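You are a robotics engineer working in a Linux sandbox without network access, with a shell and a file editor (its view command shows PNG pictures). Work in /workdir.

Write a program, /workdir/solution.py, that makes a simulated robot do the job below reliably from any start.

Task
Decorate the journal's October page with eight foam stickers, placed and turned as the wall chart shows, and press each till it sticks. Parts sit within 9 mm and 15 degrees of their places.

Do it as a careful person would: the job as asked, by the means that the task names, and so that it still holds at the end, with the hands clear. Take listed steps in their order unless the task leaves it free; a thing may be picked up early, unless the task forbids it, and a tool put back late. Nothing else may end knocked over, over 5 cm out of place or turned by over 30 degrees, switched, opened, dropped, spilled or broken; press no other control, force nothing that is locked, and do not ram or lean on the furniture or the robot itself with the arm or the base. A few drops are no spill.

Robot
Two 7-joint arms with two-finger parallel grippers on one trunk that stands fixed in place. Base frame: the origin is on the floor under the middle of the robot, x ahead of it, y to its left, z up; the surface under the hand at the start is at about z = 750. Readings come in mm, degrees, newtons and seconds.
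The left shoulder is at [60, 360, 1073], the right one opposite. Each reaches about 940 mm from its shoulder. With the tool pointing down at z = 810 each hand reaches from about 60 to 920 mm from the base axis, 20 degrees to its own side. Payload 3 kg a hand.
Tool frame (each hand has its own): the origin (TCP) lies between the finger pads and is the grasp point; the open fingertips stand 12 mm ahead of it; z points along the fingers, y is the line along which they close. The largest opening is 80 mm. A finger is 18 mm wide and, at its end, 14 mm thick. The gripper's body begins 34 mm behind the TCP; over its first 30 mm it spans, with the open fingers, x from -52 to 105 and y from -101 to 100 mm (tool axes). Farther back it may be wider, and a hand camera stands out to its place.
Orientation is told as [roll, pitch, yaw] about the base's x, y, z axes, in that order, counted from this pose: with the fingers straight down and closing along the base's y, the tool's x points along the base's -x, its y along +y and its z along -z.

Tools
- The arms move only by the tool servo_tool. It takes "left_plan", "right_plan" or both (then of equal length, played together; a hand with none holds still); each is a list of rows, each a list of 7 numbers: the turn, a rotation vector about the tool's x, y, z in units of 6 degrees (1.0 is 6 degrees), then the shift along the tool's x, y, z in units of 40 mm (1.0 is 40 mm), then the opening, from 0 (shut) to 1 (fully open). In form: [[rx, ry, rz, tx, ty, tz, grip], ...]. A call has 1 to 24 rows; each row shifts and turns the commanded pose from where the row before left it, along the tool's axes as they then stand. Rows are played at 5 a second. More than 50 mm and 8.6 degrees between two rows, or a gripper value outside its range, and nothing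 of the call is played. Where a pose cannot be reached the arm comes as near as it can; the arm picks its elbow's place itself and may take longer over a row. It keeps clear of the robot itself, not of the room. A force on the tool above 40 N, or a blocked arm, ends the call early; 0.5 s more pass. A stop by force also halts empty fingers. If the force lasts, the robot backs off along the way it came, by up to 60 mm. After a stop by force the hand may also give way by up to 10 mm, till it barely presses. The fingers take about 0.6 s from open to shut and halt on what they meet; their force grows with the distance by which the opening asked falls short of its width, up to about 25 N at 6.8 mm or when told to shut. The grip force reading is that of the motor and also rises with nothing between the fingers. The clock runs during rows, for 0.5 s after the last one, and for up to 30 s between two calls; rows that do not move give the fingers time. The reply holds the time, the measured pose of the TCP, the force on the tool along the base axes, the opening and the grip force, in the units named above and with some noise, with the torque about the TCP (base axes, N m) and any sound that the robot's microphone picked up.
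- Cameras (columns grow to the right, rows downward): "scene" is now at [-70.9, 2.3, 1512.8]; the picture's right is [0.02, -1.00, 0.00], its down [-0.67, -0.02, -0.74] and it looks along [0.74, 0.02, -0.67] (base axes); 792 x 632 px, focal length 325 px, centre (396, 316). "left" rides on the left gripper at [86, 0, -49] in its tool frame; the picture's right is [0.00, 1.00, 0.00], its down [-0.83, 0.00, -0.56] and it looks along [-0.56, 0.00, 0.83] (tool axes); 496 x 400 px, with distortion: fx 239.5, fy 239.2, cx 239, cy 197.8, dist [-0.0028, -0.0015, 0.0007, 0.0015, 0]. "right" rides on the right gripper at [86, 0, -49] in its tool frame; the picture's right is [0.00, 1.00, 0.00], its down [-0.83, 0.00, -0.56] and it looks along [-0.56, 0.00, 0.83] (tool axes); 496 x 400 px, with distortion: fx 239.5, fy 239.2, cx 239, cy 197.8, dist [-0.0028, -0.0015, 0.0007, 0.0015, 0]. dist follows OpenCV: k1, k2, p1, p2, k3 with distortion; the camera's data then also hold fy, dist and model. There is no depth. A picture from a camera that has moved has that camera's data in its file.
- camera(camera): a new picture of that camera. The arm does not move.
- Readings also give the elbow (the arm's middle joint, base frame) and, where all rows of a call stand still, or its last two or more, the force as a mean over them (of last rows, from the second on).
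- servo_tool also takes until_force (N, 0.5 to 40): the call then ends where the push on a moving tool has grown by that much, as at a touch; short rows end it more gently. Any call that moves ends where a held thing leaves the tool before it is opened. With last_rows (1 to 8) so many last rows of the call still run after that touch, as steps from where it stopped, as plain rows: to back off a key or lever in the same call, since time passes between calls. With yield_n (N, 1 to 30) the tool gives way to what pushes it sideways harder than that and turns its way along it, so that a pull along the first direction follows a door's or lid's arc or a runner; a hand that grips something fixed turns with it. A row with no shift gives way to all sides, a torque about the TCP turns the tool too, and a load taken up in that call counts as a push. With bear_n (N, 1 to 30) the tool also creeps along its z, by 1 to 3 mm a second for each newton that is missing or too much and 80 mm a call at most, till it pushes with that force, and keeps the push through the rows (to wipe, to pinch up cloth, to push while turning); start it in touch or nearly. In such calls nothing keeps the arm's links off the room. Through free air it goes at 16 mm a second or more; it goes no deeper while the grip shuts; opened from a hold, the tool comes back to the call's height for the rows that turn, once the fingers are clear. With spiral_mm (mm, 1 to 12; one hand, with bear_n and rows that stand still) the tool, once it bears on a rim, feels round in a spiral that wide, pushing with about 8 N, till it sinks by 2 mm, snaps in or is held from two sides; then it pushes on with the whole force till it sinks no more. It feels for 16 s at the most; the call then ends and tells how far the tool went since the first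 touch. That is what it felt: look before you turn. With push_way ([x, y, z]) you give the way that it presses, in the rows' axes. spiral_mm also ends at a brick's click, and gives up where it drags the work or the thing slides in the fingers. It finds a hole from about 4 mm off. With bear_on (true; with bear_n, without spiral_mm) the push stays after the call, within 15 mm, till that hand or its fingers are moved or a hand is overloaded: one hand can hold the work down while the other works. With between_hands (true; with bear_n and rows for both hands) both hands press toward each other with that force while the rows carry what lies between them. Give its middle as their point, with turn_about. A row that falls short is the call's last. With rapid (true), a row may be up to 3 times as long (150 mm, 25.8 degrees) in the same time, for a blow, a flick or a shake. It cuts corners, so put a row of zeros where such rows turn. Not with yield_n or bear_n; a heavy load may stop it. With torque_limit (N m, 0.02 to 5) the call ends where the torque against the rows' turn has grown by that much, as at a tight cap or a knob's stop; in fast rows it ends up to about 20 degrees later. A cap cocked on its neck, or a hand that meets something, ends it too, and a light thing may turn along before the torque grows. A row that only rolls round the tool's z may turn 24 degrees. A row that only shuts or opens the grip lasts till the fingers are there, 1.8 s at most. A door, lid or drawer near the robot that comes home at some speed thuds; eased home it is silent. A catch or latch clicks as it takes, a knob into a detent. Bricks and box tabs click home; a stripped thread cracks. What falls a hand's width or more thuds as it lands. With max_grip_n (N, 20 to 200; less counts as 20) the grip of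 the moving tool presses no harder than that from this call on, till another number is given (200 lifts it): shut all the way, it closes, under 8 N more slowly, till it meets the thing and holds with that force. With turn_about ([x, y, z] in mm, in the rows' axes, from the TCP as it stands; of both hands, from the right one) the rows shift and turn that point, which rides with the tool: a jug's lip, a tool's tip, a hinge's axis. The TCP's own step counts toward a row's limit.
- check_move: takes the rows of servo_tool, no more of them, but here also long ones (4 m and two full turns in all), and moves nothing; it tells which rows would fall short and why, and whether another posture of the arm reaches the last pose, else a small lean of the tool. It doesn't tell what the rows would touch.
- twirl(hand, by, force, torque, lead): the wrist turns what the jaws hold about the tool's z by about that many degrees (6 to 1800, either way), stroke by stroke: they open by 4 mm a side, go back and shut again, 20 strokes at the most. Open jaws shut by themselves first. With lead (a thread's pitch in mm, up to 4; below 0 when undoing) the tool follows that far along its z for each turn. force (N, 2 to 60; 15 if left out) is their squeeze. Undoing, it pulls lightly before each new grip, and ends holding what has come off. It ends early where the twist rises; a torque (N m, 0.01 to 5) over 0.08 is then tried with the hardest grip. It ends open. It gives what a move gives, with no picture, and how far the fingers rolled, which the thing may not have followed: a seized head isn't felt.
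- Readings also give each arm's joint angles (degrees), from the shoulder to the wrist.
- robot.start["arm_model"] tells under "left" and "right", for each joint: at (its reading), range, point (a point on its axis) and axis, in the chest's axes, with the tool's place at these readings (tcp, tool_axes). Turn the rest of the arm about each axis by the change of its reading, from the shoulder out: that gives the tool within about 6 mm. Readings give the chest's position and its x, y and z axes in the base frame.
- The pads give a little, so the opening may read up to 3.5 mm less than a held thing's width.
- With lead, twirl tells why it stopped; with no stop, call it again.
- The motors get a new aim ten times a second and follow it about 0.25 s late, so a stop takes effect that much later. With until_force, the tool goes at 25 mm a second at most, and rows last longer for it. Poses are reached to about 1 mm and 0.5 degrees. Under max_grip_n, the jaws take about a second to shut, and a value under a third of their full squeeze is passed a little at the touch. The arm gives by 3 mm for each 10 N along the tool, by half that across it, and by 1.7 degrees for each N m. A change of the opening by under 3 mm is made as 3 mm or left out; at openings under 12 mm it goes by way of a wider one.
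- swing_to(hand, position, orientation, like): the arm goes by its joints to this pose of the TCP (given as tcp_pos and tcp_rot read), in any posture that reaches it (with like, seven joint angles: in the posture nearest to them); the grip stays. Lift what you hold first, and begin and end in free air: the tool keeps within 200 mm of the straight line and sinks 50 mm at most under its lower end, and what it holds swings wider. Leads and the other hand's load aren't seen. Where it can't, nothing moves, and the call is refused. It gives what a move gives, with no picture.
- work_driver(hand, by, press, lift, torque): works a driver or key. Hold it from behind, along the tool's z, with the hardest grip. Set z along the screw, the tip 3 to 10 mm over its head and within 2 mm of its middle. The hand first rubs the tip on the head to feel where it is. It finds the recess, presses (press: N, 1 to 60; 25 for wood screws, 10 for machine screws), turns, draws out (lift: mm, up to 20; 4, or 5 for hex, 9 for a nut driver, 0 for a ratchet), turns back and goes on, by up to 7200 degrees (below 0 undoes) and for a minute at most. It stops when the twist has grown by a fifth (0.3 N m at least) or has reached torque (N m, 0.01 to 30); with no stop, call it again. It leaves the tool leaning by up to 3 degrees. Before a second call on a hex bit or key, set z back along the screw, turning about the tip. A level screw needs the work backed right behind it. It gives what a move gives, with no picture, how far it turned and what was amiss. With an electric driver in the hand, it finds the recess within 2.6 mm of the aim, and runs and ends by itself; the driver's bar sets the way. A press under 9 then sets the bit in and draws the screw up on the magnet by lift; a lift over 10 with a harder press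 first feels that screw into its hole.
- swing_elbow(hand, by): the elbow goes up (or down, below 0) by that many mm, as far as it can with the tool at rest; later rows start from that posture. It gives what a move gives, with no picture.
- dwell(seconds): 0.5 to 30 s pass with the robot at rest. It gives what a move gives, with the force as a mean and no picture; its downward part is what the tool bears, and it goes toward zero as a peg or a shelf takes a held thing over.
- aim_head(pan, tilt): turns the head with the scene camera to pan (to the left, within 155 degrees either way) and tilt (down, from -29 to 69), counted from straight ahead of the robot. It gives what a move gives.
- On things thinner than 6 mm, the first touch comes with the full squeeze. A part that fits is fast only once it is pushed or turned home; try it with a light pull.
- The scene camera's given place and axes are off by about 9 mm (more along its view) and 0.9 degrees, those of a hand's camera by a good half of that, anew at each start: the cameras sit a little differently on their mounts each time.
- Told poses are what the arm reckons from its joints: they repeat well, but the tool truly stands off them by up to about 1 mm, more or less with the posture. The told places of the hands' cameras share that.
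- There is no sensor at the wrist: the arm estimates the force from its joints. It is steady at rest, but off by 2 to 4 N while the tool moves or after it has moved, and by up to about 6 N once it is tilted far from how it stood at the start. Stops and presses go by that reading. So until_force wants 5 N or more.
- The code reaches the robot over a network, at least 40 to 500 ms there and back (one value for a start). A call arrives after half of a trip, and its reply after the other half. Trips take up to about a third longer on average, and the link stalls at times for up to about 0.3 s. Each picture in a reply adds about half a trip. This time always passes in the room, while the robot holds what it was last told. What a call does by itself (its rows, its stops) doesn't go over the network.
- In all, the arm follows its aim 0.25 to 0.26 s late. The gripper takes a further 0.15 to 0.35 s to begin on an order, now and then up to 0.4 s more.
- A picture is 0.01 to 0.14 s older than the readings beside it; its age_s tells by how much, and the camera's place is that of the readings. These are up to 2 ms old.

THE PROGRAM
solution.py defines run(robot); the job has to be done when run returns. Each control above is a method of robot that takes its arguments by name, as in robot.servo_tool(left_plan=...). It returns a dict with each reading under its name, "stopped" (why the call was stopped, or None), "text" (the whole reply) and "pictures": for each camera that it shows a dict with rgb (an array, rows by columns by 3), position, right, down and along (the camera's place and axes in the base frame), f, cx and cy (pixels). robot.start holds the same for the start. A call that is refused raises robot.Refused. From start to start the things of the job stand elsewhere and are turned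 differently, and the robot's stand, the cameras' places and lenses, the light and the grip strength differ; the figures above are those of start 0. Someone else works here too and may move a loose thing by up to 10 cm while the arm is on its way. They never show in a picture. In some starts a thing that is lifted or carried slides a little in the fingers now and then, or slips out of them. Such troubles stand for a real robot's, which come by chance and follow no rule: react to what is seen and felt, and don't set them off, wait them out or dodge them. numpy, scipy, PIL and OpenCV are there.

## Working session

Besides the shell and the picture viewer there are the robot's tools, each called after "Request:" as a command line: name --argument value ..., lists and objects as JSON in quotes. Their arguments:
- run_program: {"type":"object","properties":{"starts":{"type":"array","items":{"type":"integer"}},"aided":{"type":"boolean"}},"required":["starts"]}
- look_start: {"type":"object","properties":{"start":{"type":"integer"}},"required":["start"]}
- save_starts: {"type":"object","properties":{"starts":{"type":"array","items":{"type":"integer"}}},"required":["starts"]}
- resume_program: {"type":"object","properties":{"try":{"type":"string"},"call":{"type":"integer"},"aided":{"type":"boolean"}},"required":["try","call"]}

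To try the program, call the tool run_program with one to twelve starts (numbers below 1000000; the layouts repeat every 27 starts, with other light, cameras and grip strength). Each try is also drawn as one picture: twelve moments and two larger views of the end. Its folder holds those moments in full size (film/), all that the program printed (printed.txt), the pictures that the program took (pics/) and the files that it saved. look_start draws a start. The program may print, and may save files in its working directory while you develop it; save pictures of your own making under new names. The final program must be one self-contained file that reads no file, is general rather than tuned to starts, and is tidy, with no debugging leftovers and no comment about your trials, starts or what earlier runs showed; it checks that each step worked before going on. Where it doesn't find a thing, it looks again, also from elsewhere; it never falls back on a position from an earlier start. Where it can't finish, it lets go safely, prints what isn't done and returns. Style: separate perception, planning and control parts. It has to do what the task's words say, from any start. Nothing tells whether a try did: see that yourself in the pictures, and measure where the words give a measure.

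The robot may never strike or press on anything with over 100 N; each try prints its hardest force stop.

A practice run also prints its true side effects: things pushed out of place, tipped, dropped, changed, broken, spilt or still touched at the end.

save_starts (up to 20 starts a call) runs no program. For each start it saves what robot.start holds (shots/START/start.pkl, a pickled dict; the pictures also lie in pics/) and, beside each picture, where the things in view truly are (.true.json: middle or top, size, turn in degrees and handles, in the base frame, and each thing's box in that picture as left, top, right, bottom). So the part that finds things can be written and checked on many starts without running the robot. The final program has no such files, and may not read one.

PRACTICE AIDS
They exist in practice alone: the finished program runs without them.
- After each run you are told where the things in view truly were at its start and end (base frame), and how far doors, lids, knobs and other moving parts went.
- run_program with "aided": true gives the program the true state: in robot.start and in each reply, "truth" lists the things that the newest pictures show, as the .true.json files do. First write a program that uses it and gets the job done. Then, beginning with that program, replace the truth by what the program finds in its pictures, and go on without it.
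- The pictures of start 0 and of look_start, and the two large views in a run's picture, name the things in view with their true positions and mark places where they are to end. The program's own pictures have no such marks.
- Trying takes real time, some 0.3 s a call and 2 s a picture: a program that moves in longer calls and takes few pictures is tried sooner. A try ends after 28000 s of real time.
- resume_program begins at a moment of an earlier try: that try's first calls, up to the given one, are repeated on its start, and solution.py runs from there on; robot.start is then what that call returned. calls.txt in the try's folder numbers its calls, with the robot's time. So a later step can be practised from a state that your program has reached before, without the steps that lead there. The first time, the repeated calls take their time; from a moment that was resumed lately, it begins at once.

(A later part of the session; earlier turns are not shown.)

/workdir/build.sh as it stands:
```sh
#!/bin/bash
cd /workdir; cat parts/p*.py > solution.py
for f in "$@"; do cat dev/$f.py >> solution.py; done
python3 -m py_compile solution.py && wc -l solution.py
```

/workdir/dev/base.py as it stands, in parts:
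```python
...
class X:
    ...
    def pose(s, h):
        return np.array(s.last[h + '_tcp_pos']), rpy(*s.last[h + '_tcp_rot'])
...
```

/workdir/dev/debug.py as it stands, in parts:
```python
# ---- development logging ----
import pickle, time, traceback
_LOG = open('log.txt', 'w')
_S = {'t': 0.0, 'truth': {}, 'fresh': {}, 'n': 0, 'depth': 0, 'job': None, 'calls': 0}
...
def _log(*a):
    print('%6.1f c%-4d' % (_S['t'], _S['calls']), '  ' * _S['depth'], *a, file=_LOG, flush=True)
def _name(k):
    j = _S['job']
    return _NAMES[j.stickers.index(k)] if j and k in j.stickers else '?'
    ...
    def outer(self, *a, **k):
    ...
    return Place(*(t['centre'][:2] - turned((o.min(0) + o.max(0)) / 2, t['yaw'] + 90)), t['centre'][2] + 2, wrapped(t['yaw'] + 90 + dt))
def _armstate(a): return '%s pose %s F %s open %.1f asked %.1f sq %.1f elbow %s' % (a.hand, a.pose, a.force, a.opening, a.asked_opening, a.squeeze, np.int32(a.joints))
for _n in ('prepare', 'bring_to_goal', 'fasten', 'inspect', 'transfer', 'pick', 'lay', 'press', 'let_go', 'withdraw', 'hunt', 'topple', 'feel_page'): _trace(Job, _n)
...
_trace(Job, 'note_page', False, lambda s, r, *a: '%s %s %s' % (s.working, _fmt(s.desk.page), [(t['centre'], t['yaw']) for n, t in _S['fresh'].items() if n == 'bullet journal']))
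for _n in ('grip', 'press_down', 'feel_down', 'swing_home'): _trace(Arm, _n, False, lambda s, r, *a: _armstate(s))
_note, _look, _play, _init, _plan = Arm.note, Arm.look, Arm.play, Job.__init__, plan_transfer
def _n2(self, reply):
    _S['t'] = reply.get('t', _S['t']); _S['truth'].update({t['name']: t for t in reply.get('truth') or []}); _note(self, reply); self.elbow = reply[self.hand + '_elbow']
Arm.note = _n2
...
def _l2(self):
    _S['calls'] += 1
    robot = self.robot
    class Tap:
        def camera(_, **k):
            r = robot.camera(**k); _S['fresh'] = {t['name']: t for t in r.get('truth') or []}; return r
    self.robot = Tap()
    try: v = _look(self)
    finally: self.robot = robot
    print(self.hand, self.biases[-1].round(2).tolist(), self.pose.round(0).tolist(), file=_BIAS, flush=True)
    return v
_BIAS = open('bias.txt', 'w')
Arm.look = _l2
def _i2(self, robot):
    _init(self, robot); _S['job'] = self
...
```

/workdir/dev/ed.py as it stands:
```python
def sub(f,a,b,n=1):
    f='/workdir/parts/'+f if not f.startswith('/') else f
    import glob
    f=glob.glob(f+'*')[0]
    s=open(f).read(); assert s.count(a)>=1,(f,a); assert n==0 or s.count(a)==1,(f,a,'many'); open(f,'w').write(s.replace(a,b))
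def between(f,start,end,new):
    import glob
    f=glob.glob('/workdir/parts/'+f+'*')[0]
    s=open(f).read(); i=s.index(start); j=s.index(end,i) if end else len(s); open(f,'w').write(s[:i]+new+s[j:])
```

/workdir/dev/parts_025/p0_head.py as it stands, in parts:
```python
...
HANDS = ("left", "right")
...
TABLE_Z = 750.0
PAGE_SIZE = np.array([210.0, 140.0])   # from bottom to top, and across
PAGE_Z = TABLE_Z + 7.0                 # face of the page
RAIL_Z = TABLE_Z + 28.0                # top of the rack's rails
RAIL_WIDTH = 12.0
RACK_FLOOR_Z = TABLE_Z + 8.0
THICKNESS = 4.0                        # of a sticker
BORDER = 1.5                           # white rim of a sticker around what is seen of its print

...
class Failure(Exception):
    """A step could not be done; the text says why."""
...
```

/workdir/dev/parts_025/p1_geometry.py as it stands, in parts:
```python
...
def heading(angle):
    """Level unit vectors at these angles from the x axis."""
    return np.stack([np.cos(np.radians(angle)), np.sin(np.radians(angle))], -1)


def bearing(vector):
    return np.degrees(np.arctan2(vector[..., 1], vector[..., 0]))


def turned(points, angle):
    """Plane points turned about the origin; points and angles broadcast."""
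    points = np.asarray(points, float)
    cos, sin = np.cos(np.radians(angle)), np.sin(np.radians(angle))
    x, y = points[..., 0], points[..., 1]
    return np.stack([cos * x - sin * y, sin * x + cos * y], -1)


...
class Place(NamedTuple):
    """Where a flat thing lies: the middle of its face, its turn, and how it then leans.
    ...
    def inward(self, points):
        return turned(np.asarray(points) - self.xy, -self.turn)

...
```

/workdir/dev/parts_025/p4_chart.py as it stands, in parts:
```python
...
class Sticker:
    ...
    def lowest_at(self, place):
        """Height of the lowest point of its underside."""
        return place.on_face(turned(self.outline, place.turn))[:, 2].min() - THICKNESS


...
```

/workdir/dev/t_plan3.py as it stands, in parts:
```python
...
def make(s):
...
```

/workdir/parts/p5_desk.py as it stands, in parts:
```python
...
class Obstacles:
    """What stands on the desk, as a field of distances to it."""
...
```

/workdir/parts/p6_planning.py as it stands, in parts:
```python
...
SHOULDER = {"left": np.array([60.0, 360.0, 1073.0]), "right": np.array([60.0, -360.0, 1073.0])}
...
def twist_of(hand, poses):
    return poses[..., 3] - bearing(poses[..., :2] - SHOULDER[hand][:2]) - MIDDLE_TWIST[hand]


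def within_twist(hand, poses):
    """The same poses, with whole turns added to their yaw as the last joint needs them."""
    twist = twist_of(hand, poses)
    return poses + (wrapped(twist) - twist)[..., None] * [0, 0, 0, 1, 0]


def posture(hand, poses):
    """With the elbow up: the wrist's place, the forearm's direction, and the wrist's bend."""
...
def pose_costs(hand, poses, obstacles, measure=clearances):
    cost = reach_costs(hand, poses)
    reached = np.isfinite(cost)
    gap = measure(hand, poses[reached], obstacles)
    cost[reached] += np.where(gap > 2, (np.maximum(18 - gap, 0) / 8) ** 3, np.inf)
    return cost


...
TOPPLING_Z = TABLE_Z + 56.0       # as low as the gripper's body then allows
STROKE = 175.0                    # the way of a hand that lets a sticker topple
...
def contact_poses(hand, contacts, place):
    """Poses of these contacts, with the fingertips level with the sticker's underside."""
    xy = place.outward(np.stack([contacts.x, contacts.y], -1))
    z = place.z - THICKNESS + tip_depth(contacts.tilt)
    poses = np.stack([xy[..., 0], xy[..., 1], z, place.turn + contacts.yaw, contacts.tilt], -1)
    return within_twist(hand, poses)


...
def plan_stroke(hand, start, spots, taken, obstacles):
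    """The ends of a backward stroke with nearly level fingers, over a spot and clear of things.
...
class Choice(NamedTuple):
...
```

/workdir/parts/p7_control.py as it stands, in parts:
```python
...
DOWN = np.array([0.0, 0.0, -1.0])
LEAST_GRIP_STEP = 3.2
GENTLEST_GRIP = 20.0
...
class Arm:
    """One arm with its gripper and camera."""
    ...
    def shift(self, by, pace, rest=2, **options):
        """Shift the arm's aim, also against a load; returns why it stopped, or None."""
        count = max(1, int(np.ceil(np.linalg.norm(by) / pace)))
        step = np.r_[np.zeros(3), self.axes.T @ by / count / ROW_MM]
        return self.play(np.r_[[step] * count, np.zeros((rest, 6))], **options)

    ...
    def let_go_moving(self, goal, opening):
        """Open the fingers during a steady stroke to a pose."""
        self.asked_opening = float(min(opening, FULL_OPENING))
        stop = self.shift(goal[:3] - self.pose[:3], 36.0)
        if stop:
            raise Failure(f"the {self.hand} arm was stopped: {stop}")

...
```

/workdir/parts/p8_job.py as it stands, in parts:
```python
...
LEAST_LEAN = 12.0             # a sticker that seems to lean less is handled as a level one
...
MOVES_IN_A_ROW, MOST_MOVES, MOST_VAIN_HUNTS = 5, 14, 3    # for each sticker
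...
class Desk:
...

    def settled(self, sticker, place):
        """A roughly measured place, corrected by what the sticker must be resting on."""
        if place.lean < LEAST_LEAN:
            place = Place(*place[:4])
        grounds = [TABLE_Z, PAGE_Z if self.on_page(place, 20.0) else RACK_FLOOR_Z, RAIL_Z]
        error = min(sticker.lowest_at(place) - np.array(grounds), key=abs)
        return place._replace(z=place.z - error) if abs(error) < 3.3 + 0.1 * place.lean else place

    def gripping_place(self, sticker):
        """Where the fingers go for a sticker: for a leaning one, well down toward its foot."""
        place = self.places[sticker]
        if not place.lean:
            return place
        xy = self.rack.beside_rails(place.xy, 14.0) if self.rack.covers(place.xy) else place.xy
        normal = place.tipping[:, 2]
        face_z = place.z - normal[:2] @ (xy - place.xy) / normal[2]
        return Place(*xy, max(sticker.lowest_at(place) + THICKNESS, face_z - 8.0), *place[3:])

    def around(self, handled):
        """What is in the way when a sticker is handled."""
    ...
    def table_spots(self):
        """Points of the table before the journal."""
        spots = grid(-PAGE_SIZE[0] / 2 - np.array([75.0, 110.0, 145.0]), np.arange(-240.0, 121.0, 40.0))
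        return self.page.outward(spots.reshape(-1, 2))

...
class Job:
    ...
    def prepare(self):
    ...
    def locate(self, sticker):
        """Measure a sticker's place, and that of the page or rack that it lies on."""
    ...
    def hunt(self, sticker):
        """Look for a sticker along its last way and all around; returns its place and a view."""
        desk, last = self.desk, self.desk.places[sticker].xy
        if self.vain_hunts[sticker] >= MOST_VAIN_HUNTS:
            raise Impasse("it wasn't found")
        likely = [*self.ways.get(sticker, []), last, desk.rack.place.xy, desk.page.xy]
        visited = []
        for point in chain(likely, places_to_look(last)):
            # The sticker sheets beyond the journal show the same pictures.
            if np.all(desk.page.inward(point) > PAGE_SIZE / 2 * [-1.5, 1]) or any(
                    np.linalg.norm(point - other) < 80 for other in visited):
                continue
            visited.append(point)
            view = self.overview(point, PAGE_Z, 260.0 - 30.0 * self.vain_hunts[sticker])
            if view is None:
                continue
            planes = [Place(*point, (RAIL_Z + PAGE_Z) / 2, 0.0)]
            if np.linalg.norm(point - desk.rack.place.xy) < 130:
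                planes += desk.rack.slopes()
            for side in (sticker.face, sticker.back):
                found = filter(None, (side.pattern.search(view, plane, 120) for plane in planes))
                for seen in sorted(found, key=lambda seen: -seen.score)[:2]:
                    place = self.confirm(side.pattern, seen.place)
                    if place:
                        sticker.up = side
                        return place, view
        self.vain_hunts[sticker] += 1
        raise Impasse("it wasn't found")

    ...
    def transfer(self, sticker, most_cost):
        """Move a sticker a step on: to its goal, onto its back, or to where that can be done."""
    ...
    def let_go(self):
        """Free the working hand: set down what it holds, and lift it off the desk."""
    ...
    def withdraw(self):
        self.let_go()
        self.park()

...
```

View /workdir/view/m.png

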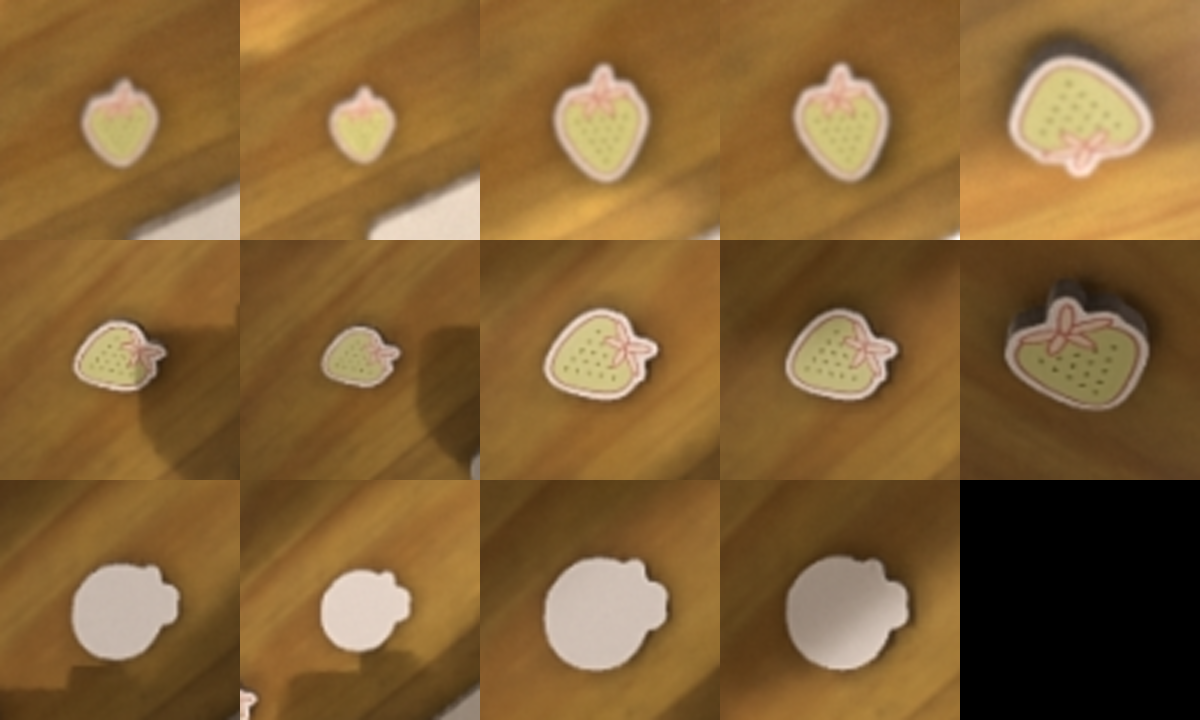

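```bash
cd /workdir && python3 - <<'EOF'
exec(open('/workdir/dev/ed.py').read())
between('p8','    def settled(','    def gripping_place(','''    def grounds(self, point, reach):
        """The heights that a sticker can rest on within reach of a point."""
        page, rack = (np.abs(thing.inward(point)) for thing in (self.page, self.rack.place))
        heights = [TABLE_Z]
        if np.all(page < PAGE_SIZE / 2 + reach) or np.all(rack < RACK_HALF_SIZE + reach):
            heights.append(PAGE_Z)
        if np.all(rack < RACK_HALF_SIZE + reach):
            heights.append(RAIL_Z)
        return heights

    def settled(self, sticker, place):
        """A roughly measured place, corrected by what the sticker must be resting on."""
        if place.lean < LEAST_LEAN:
            place = Place(*place[:4])
        error = min(sticker.lowest_at(place) - np.array(self.grounds(place.xy, 10.0)), key=abs)
        return place._replace(z=place.z - error) if abs(error) < 6.0 else place

''')
sub('p0','''RACK_FLOOR_Z = TABLE_Z + 8.0
''','''RACK_FLOOR_Z = TABLE_Z + 8.0
RACK_HALF_SIZE = 90.0
''')
sub('p8','''            planes = [Place(*point, (RAIL_Z + PAGE_Z) / 2, 0.0)]
''','''            planes = [Place(*point, z + THICKNESS, 0.0) for z in desk.grounds(point, 120.0)]
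''')
sub('p7','''        stop = self.shift(goal[:3] - self.pose[:3], 36.0)''','''        stop = self.shift(goal[:3] - self.pose[:3], STROKE_PACE)''')
sub('p7','''LEAST_GRIP_STEP = 3.2''','''STROKE_PACE = 36.0
LEAST_GRIP_STEP = 3.2''')
sub('/workdir/dev/debug.py','''    print(self.hand, self.biases[-1]''','''    print(json.dumps([_S['calls'], self.hand, self.opening, {n: [t['centre'], t['yaw'], t['tilt']] for n, t in _S['fresh'].items() if n.startswith('foam')}]), file=_TRUTH, flush=True)
    print(self.hand, self.biases[-1]''')
sub('/workdir/dev/debug.py',"_BIAS = open('bias.txt', 'w')","_BIAS = open('bias.txt', 'w'); _TRUTH = open('truth.txt', 'w')")
sub('/workdir/dev/debug.py',"import pickle, time, traceback","import json, pickle, time, traceback")
sub('/workdir/dev/debug.py',"'feel_down', 'swing_home')","'feel_down', 'swing_home', 'let_go_moving')")
sub('/workdir/dev/debug.py',"a.squeeze, np.int32(a.joints))","a.squeeze, np.int32(a.joints)) + ' z%.0f' % a.elbow[2]")
sub('/workdir/dev/debug.py',"; self.elbow = reply[self.hand + '_elbow']","")
sub('/workdir/dev/debug.py',"def _i2(self, robot):","""_rise = Arm.raise_elbow
def _r2(self):
    z = self.elbow[2]; _S['calls'] += z < SHOULDER[self.hand][2] + 100
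    try: _rise(self)
    finally: _log('raise_elbow %.0f' % z, _armstate(self))
Arm.raise_elbow = _r2
def _i2(self, robot):""")
EOF
cat > dev/e17.py <<'EOF'


_VARIANTS = [(-8, 80, 36), (-14, 80, 36), (0, 80, 36), (-14, 80, 48), (-8, 80, 24), (-20, 80, 36)]
def run(robot):
    global toppling_costs, TOPPLING_TILT, STROKE_PACE, STROKE, MOST_VAIN_HUNTS, places_to_look
    job = Job(robot); job.prepare(); desk = job.desk; out = open('fin.txt', 'w')
    rng = np.random.default_rng(int(abs(robot.start['left_tcp_pos'][0]) * 10)); n = rng.integers(6)
    places_to_look = lambda middle, old=places_to_look: old(middle)[:3]
    strokes = []; inner = Arm.let_go_moving
    def spy(self, goal, opening): strokes.append((self.pose.copy(), goal)); inner(self, goal, opening)
    Arm.let_go_moving = spy
    def truth(k): return _S['truth'].get('foam %s sticker' % _name(k)) if 0 else _S['fresh'].get('foam %s sticker' % _name(k))
    for i in rng.permutation(8)[:3]:
        k = job.stickers[i]; face, back = k.face, k.back; print(_name(k)[:5], end=': ', file=out)
        for attempt in range(4):
            pick, TOPPLING_TILT, STROKE_PACE = v = _VARIANTS[n % 6]; n += 1; STROKE = 4.9 * STROKE_PACE
            toppling_costs = lambda hand, grips, place: np.where(grips.tilt == pick, (twist_of(hand, contact_poses(hand, grips, place)) / 100.0) ** 4, np.inf)
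            try:
                if not attempt: job.locate(k)
                was = k.up; strokes.clear(); dropped = False
                if k.up is face: k.face, k.back = back, face
                try:
                    for m in range(3):
                        job.transfer(k, np.inf)
                        if k in job.lost: break
                        k.face, k.back = face, back; job.locate(k)
                        if k.up is face: k.face, k.back = back, face
                except Failure as f:
                    print('%d/%d/%d FAIL(%s)' % (*v, str(f)[:30]), end=' ', file=out, flush=True); job.let_go()
                finally: k.face, k.back = face, back
                job.locate(k); t = truth(k)
                if strokes:
                    a, b = strokes[0]; d = turned(desk.places[k].xy - a[:2], -a[3])
                    print('%d/%d/%d %s%s @%.0f,%.0f' % (*v, 'flip' if k.up is not was else 'NO', '' if t and (t['tilt'] > 90) == (k.up is back) else '?', *d), end=' | ', file=out, flush=True)
            except Failure as f:
                print('%d/%d/%d LOST' % v, _S['truth'].get('foam %s sticker' % _name(k), {}).get('tilt'), end=' | ', file=out, flush=True); job.let_go(); break
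        print(file=out, flush=True)
    job.withdraw()
EOF
./build.sh debug e17 && python3 -c "
import sys; sys.argv=['x','0']
exec(open('/workdir/dev/t_plan3.py').read())
import time
print(Obstacles(np.zeros((0,3))).highest)
for s in (0,3,9,14):
    J,d,c,yaw=make(s); D=J.desk
    for h in HANDS:
      for st_ in (c,D.page.xy,D.table_spots()[15]):
        t=time.time(); a,b=plan_stroke(h,np.r_[st_,800,0,0],D.table_spots(),D.around(st[0]).clutter[:,:2],D.obstacles); print(s,h,st_.round(0),a.round(0),b.round(0)[:2],'%.2f'%(time.time()-t))
"
```

```text
2196 solution.py
 0 dy   0 rack 781,-86 | icc R66/-14/5@-11:4 L96/0/0:1 | dot L72/0/5:3 | icl R60/-8/5:1 L114/-25/0:6 | mar R0/25/2@-12:6 | stw L84/-14/5:1 | cua R108/0/5:-0 L108/0/0:2 | chs R132/0/0:4 | cho R72/0/5:1 
750.0
0 left [781. -86.] [ 487.   51.  806. -135.   80.] [363. -71.] 0.19
0 left [605. 230.] [ 479.  139.  806. -128.   80.] [371.   1.] 0.19
0 left [390. 190.] [ 392.  189.  806. -115.   80.] [318.  31.] 0.19
0 right [781. -86.] [486. -73. 806. 134.  80.] [364.  53.] 0.17
0 right [605. 230.] [466. 187. 806. 151.  80.] [314. 273.] 0.17
0 right [390. 190.] [433. 191. 806. 153.  80.] [277. 269.] 0.17
3 left [ 813. -170.] [ 494.  -56.  806. -142.   80.] [ 356. -164.] 0.18
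3 left [605. 130.] [ 489.   30.  806. -137.   80.] [361. -90.] 0.18
3 left [390.  90.] [ 418.  110.  806. -136.   80.] [292. -10.] 0.18
3 right [ 813. -170.] [ 479. -139.  806.  128.   80.] [371.  -1.] 0.18
3 right [605. 130.] [464. 124. 806. 148.  80.] [316. 216.] 0.17
3 right [390.  90.] [430.  85. 806. 149.  80.] [280. 175.] 0.18
9 left [769. -78.] [ 487.   51.  806. -135.   80.] [363. -71.] 0.19
9 left [605. 230.] [ 479.  139.  806. -128.   80.] [371.   1.] 0.18
9 left [390. 190.] [ 392.  189.  806. -115.   80.] [318.  31.] 0.18
9 right [769. -78.] [486. -73. 806. 134.  80.] [364.  53.] 0.17
9 right [605. 230.] [466. 187. 806. 151.  80.] [314. 273.] 0.17
9 right [390. 190.] [433. 191. 806. 153.  80.] [277. 269.] 0.16
14 left [783.  13.] [ 477.  160.  806. -126.   80.] [373.  20.] 0.18
14 left [605. 330.] [ 465.  248.  806. -117.   80.] [385.  92.] 0.17
14 left [390. 290.] [ 395.  288.  806. -117.   80.] [315. 132.] 0.17
14 right [783.  13.] [493.  35. 806. 141.  80.] [357. 145.] 0.14
14 right [605. 330.] [476. 272. 806. 168.  80.] [304. 308.] 0.15
14 right [390. 290.] [441. 276. 806. 171.  80.] [269. 304.] 0.15
```

```bash
cd /workdir && python3 - <<'EOF'
exec(open('/workdir/dev/ed.py').read())
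between('p6','def plan_stroke(','class Choice(','''def plan_stroke(hand, start, spots, taken, obstacles):
    """The ends of a backward stroke with nearly level fingers over one of some spots.

    It runs across the arm's plane, which keeps the wrist off the table; and beside the things
    that have taken places there, but not so far from them that the table might end.
    """
    strokes, costs, things = [], [], cKDTree(taken)
    for spot, aside in product(spots, (-120, -105, -90, -75, -60, 60, 75, 90, 105, 120)):
        yaw = bearing(spot - SHOULDER[hand][:2]) + aside
        middle = within_twist(hand, np.r_[spot, TOPPLING_Z, yaw, TOPPLING_TILT])
        poses = middle + np.outer(np.linspace(-0.5, 0.5, 5), np.r_[STROKE * heading(yaw), 0, 0, 0])
        room = things.query(poses[1:, :2])[0]
        excesses = [70.0 - room.min(), room.max() - 170.0, 200.0 - posture(hand, poses)[0][-1, 0],
                    np.abs(twist_of(hand, poses)).max() - 110.0, abs(abs(aside) - 90.0) / 3]
        strokes.append(poses[[0, -1]])
        costs.append(pose_costs(hand, poses, obstacles).max()
                     + np.sum((np.maximum(excesses, 0) / 15) ** 2)
                     + np.linalg.norm(poses[0, :2] - start[:2]) / 200)
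    if not np.isfinite(min(costs)):
        raise Failure("there is no room to turn it over")
    return strokes[np.argmin(costs)]


''')
EOF
./build.sh debug e17 && python3 -c "
import sys; sys.argv=['x','0']
exec(open('/workdir/dev/t_plan3.py').read())
import time
for s in (0,3,14,24):
    J,d,c,yaw=make(s); D=J.desk
    for h in HANDS:
      for st_ in (c,D.page.xy,D.table_spots()[15]):
        t=time.time(); a,b=plan_stroke(h,np.r_[st_,800,0,0],D.table_spots(),D.around(st[0]).clutter[:,:2],D.obstacles); print(s,h,st_.round(0),a.round(0),b.round(0)[:2],'%.2f'%(time.time()-t))
"
```

```text
2199 solution.py
 0 dy   0 rack 781,-86 | icc R66/-14/5@-11:4 L96/0/0:1 | dot L72/0/5:3 | icl R60/-8/5:1 L114/-25/0:6 | mar R0/25/2@-12:6 | stw L84/-14/5:1 | cua R108/0/5:-0 L108/0/0:2 | chs R132/0/0:4 | cho R72/0/5:1 
0 left [781. -86.] [ 430.  268.  806. -117.   80.] [350. 112.] 0.22
0 left [605. 230.] [ 430.  268.  806. -117.   80.] [350. 112.] 0.22
0 left [390. 190.] [ 416.  233.  806. -107.   80.] [364.  67.] 0.22
0 right [781. -86.] [475.  -2. 806. 125.  80.] [375. 142.] 0.20
0 right [605. 230.] [478.  40. 806. 127.  80.] [372. 180.] 0.20
0 right [390. 190.] [478.  40. 806. 127.  80.] [372. 180.] 0.20
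3 left [ 813. -170.] [ 431.  127.  806. -118.   80.] [349. -27.] 0.22
3 left [605. 130.] [ 426.  170.  806. -114.   80.] [354.  10.] 0.21
3 left [390.  90.] [ 431.  127.  806. -118.   80.] [349. -27.] 0.22
3 right [ 813. -170.] [ 479. -139.  806.  128.   80.] [371.  -1.] 0.21
3 right [605. 130.] [473. -23. 806. 123.  80.] [377. 123.] 0.21
3 right [390.  90.] [473. -23. 806. 123.  80.] [377. 123.] 0.21
14 left [783.  13.] [436. 297. 806. -97.  80.] [414. 123.] 0.22
14 left [605. 330.] [ 441.  376.  806. -101.   80.] [409. 204.] 0.22
14 left [390. 290.] [ 418.  333.  806. -108.   80.] [362. 167.] 0.23
14 right [783.  13.] [479.  61. 806. 128.  80.] [371. 199.] 0.19
14 right [605. 330.] [479.  61. 806. 128.  80.] [371. 199.] 0.19
14 right [390. 290.] [479.  61. 806. 128.  80.] [371. 199.] 0.19
24 left [ 812. -182.] [ 491.  161.  806. -125.   80.] [389.  19.] 0.22
24 left [655. 130.] [ 491.  161.  806. -125.   80.] [389.  19.] 0.22
24 left [440.  90.] [ 476.  130.  806. -114.   80.] [404. -30.] 0.21
24 right [ 812. -182.] [529. -98. 806. 128.  80.] [421.  38.] 0.21
24 right [655. 130.] [548. -38. 806. 147.  80.] [402.  58.] 0.21
24 right [440.  90.] [490.  18. 806. 125.  80.] [390. 162.] 0.21
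```

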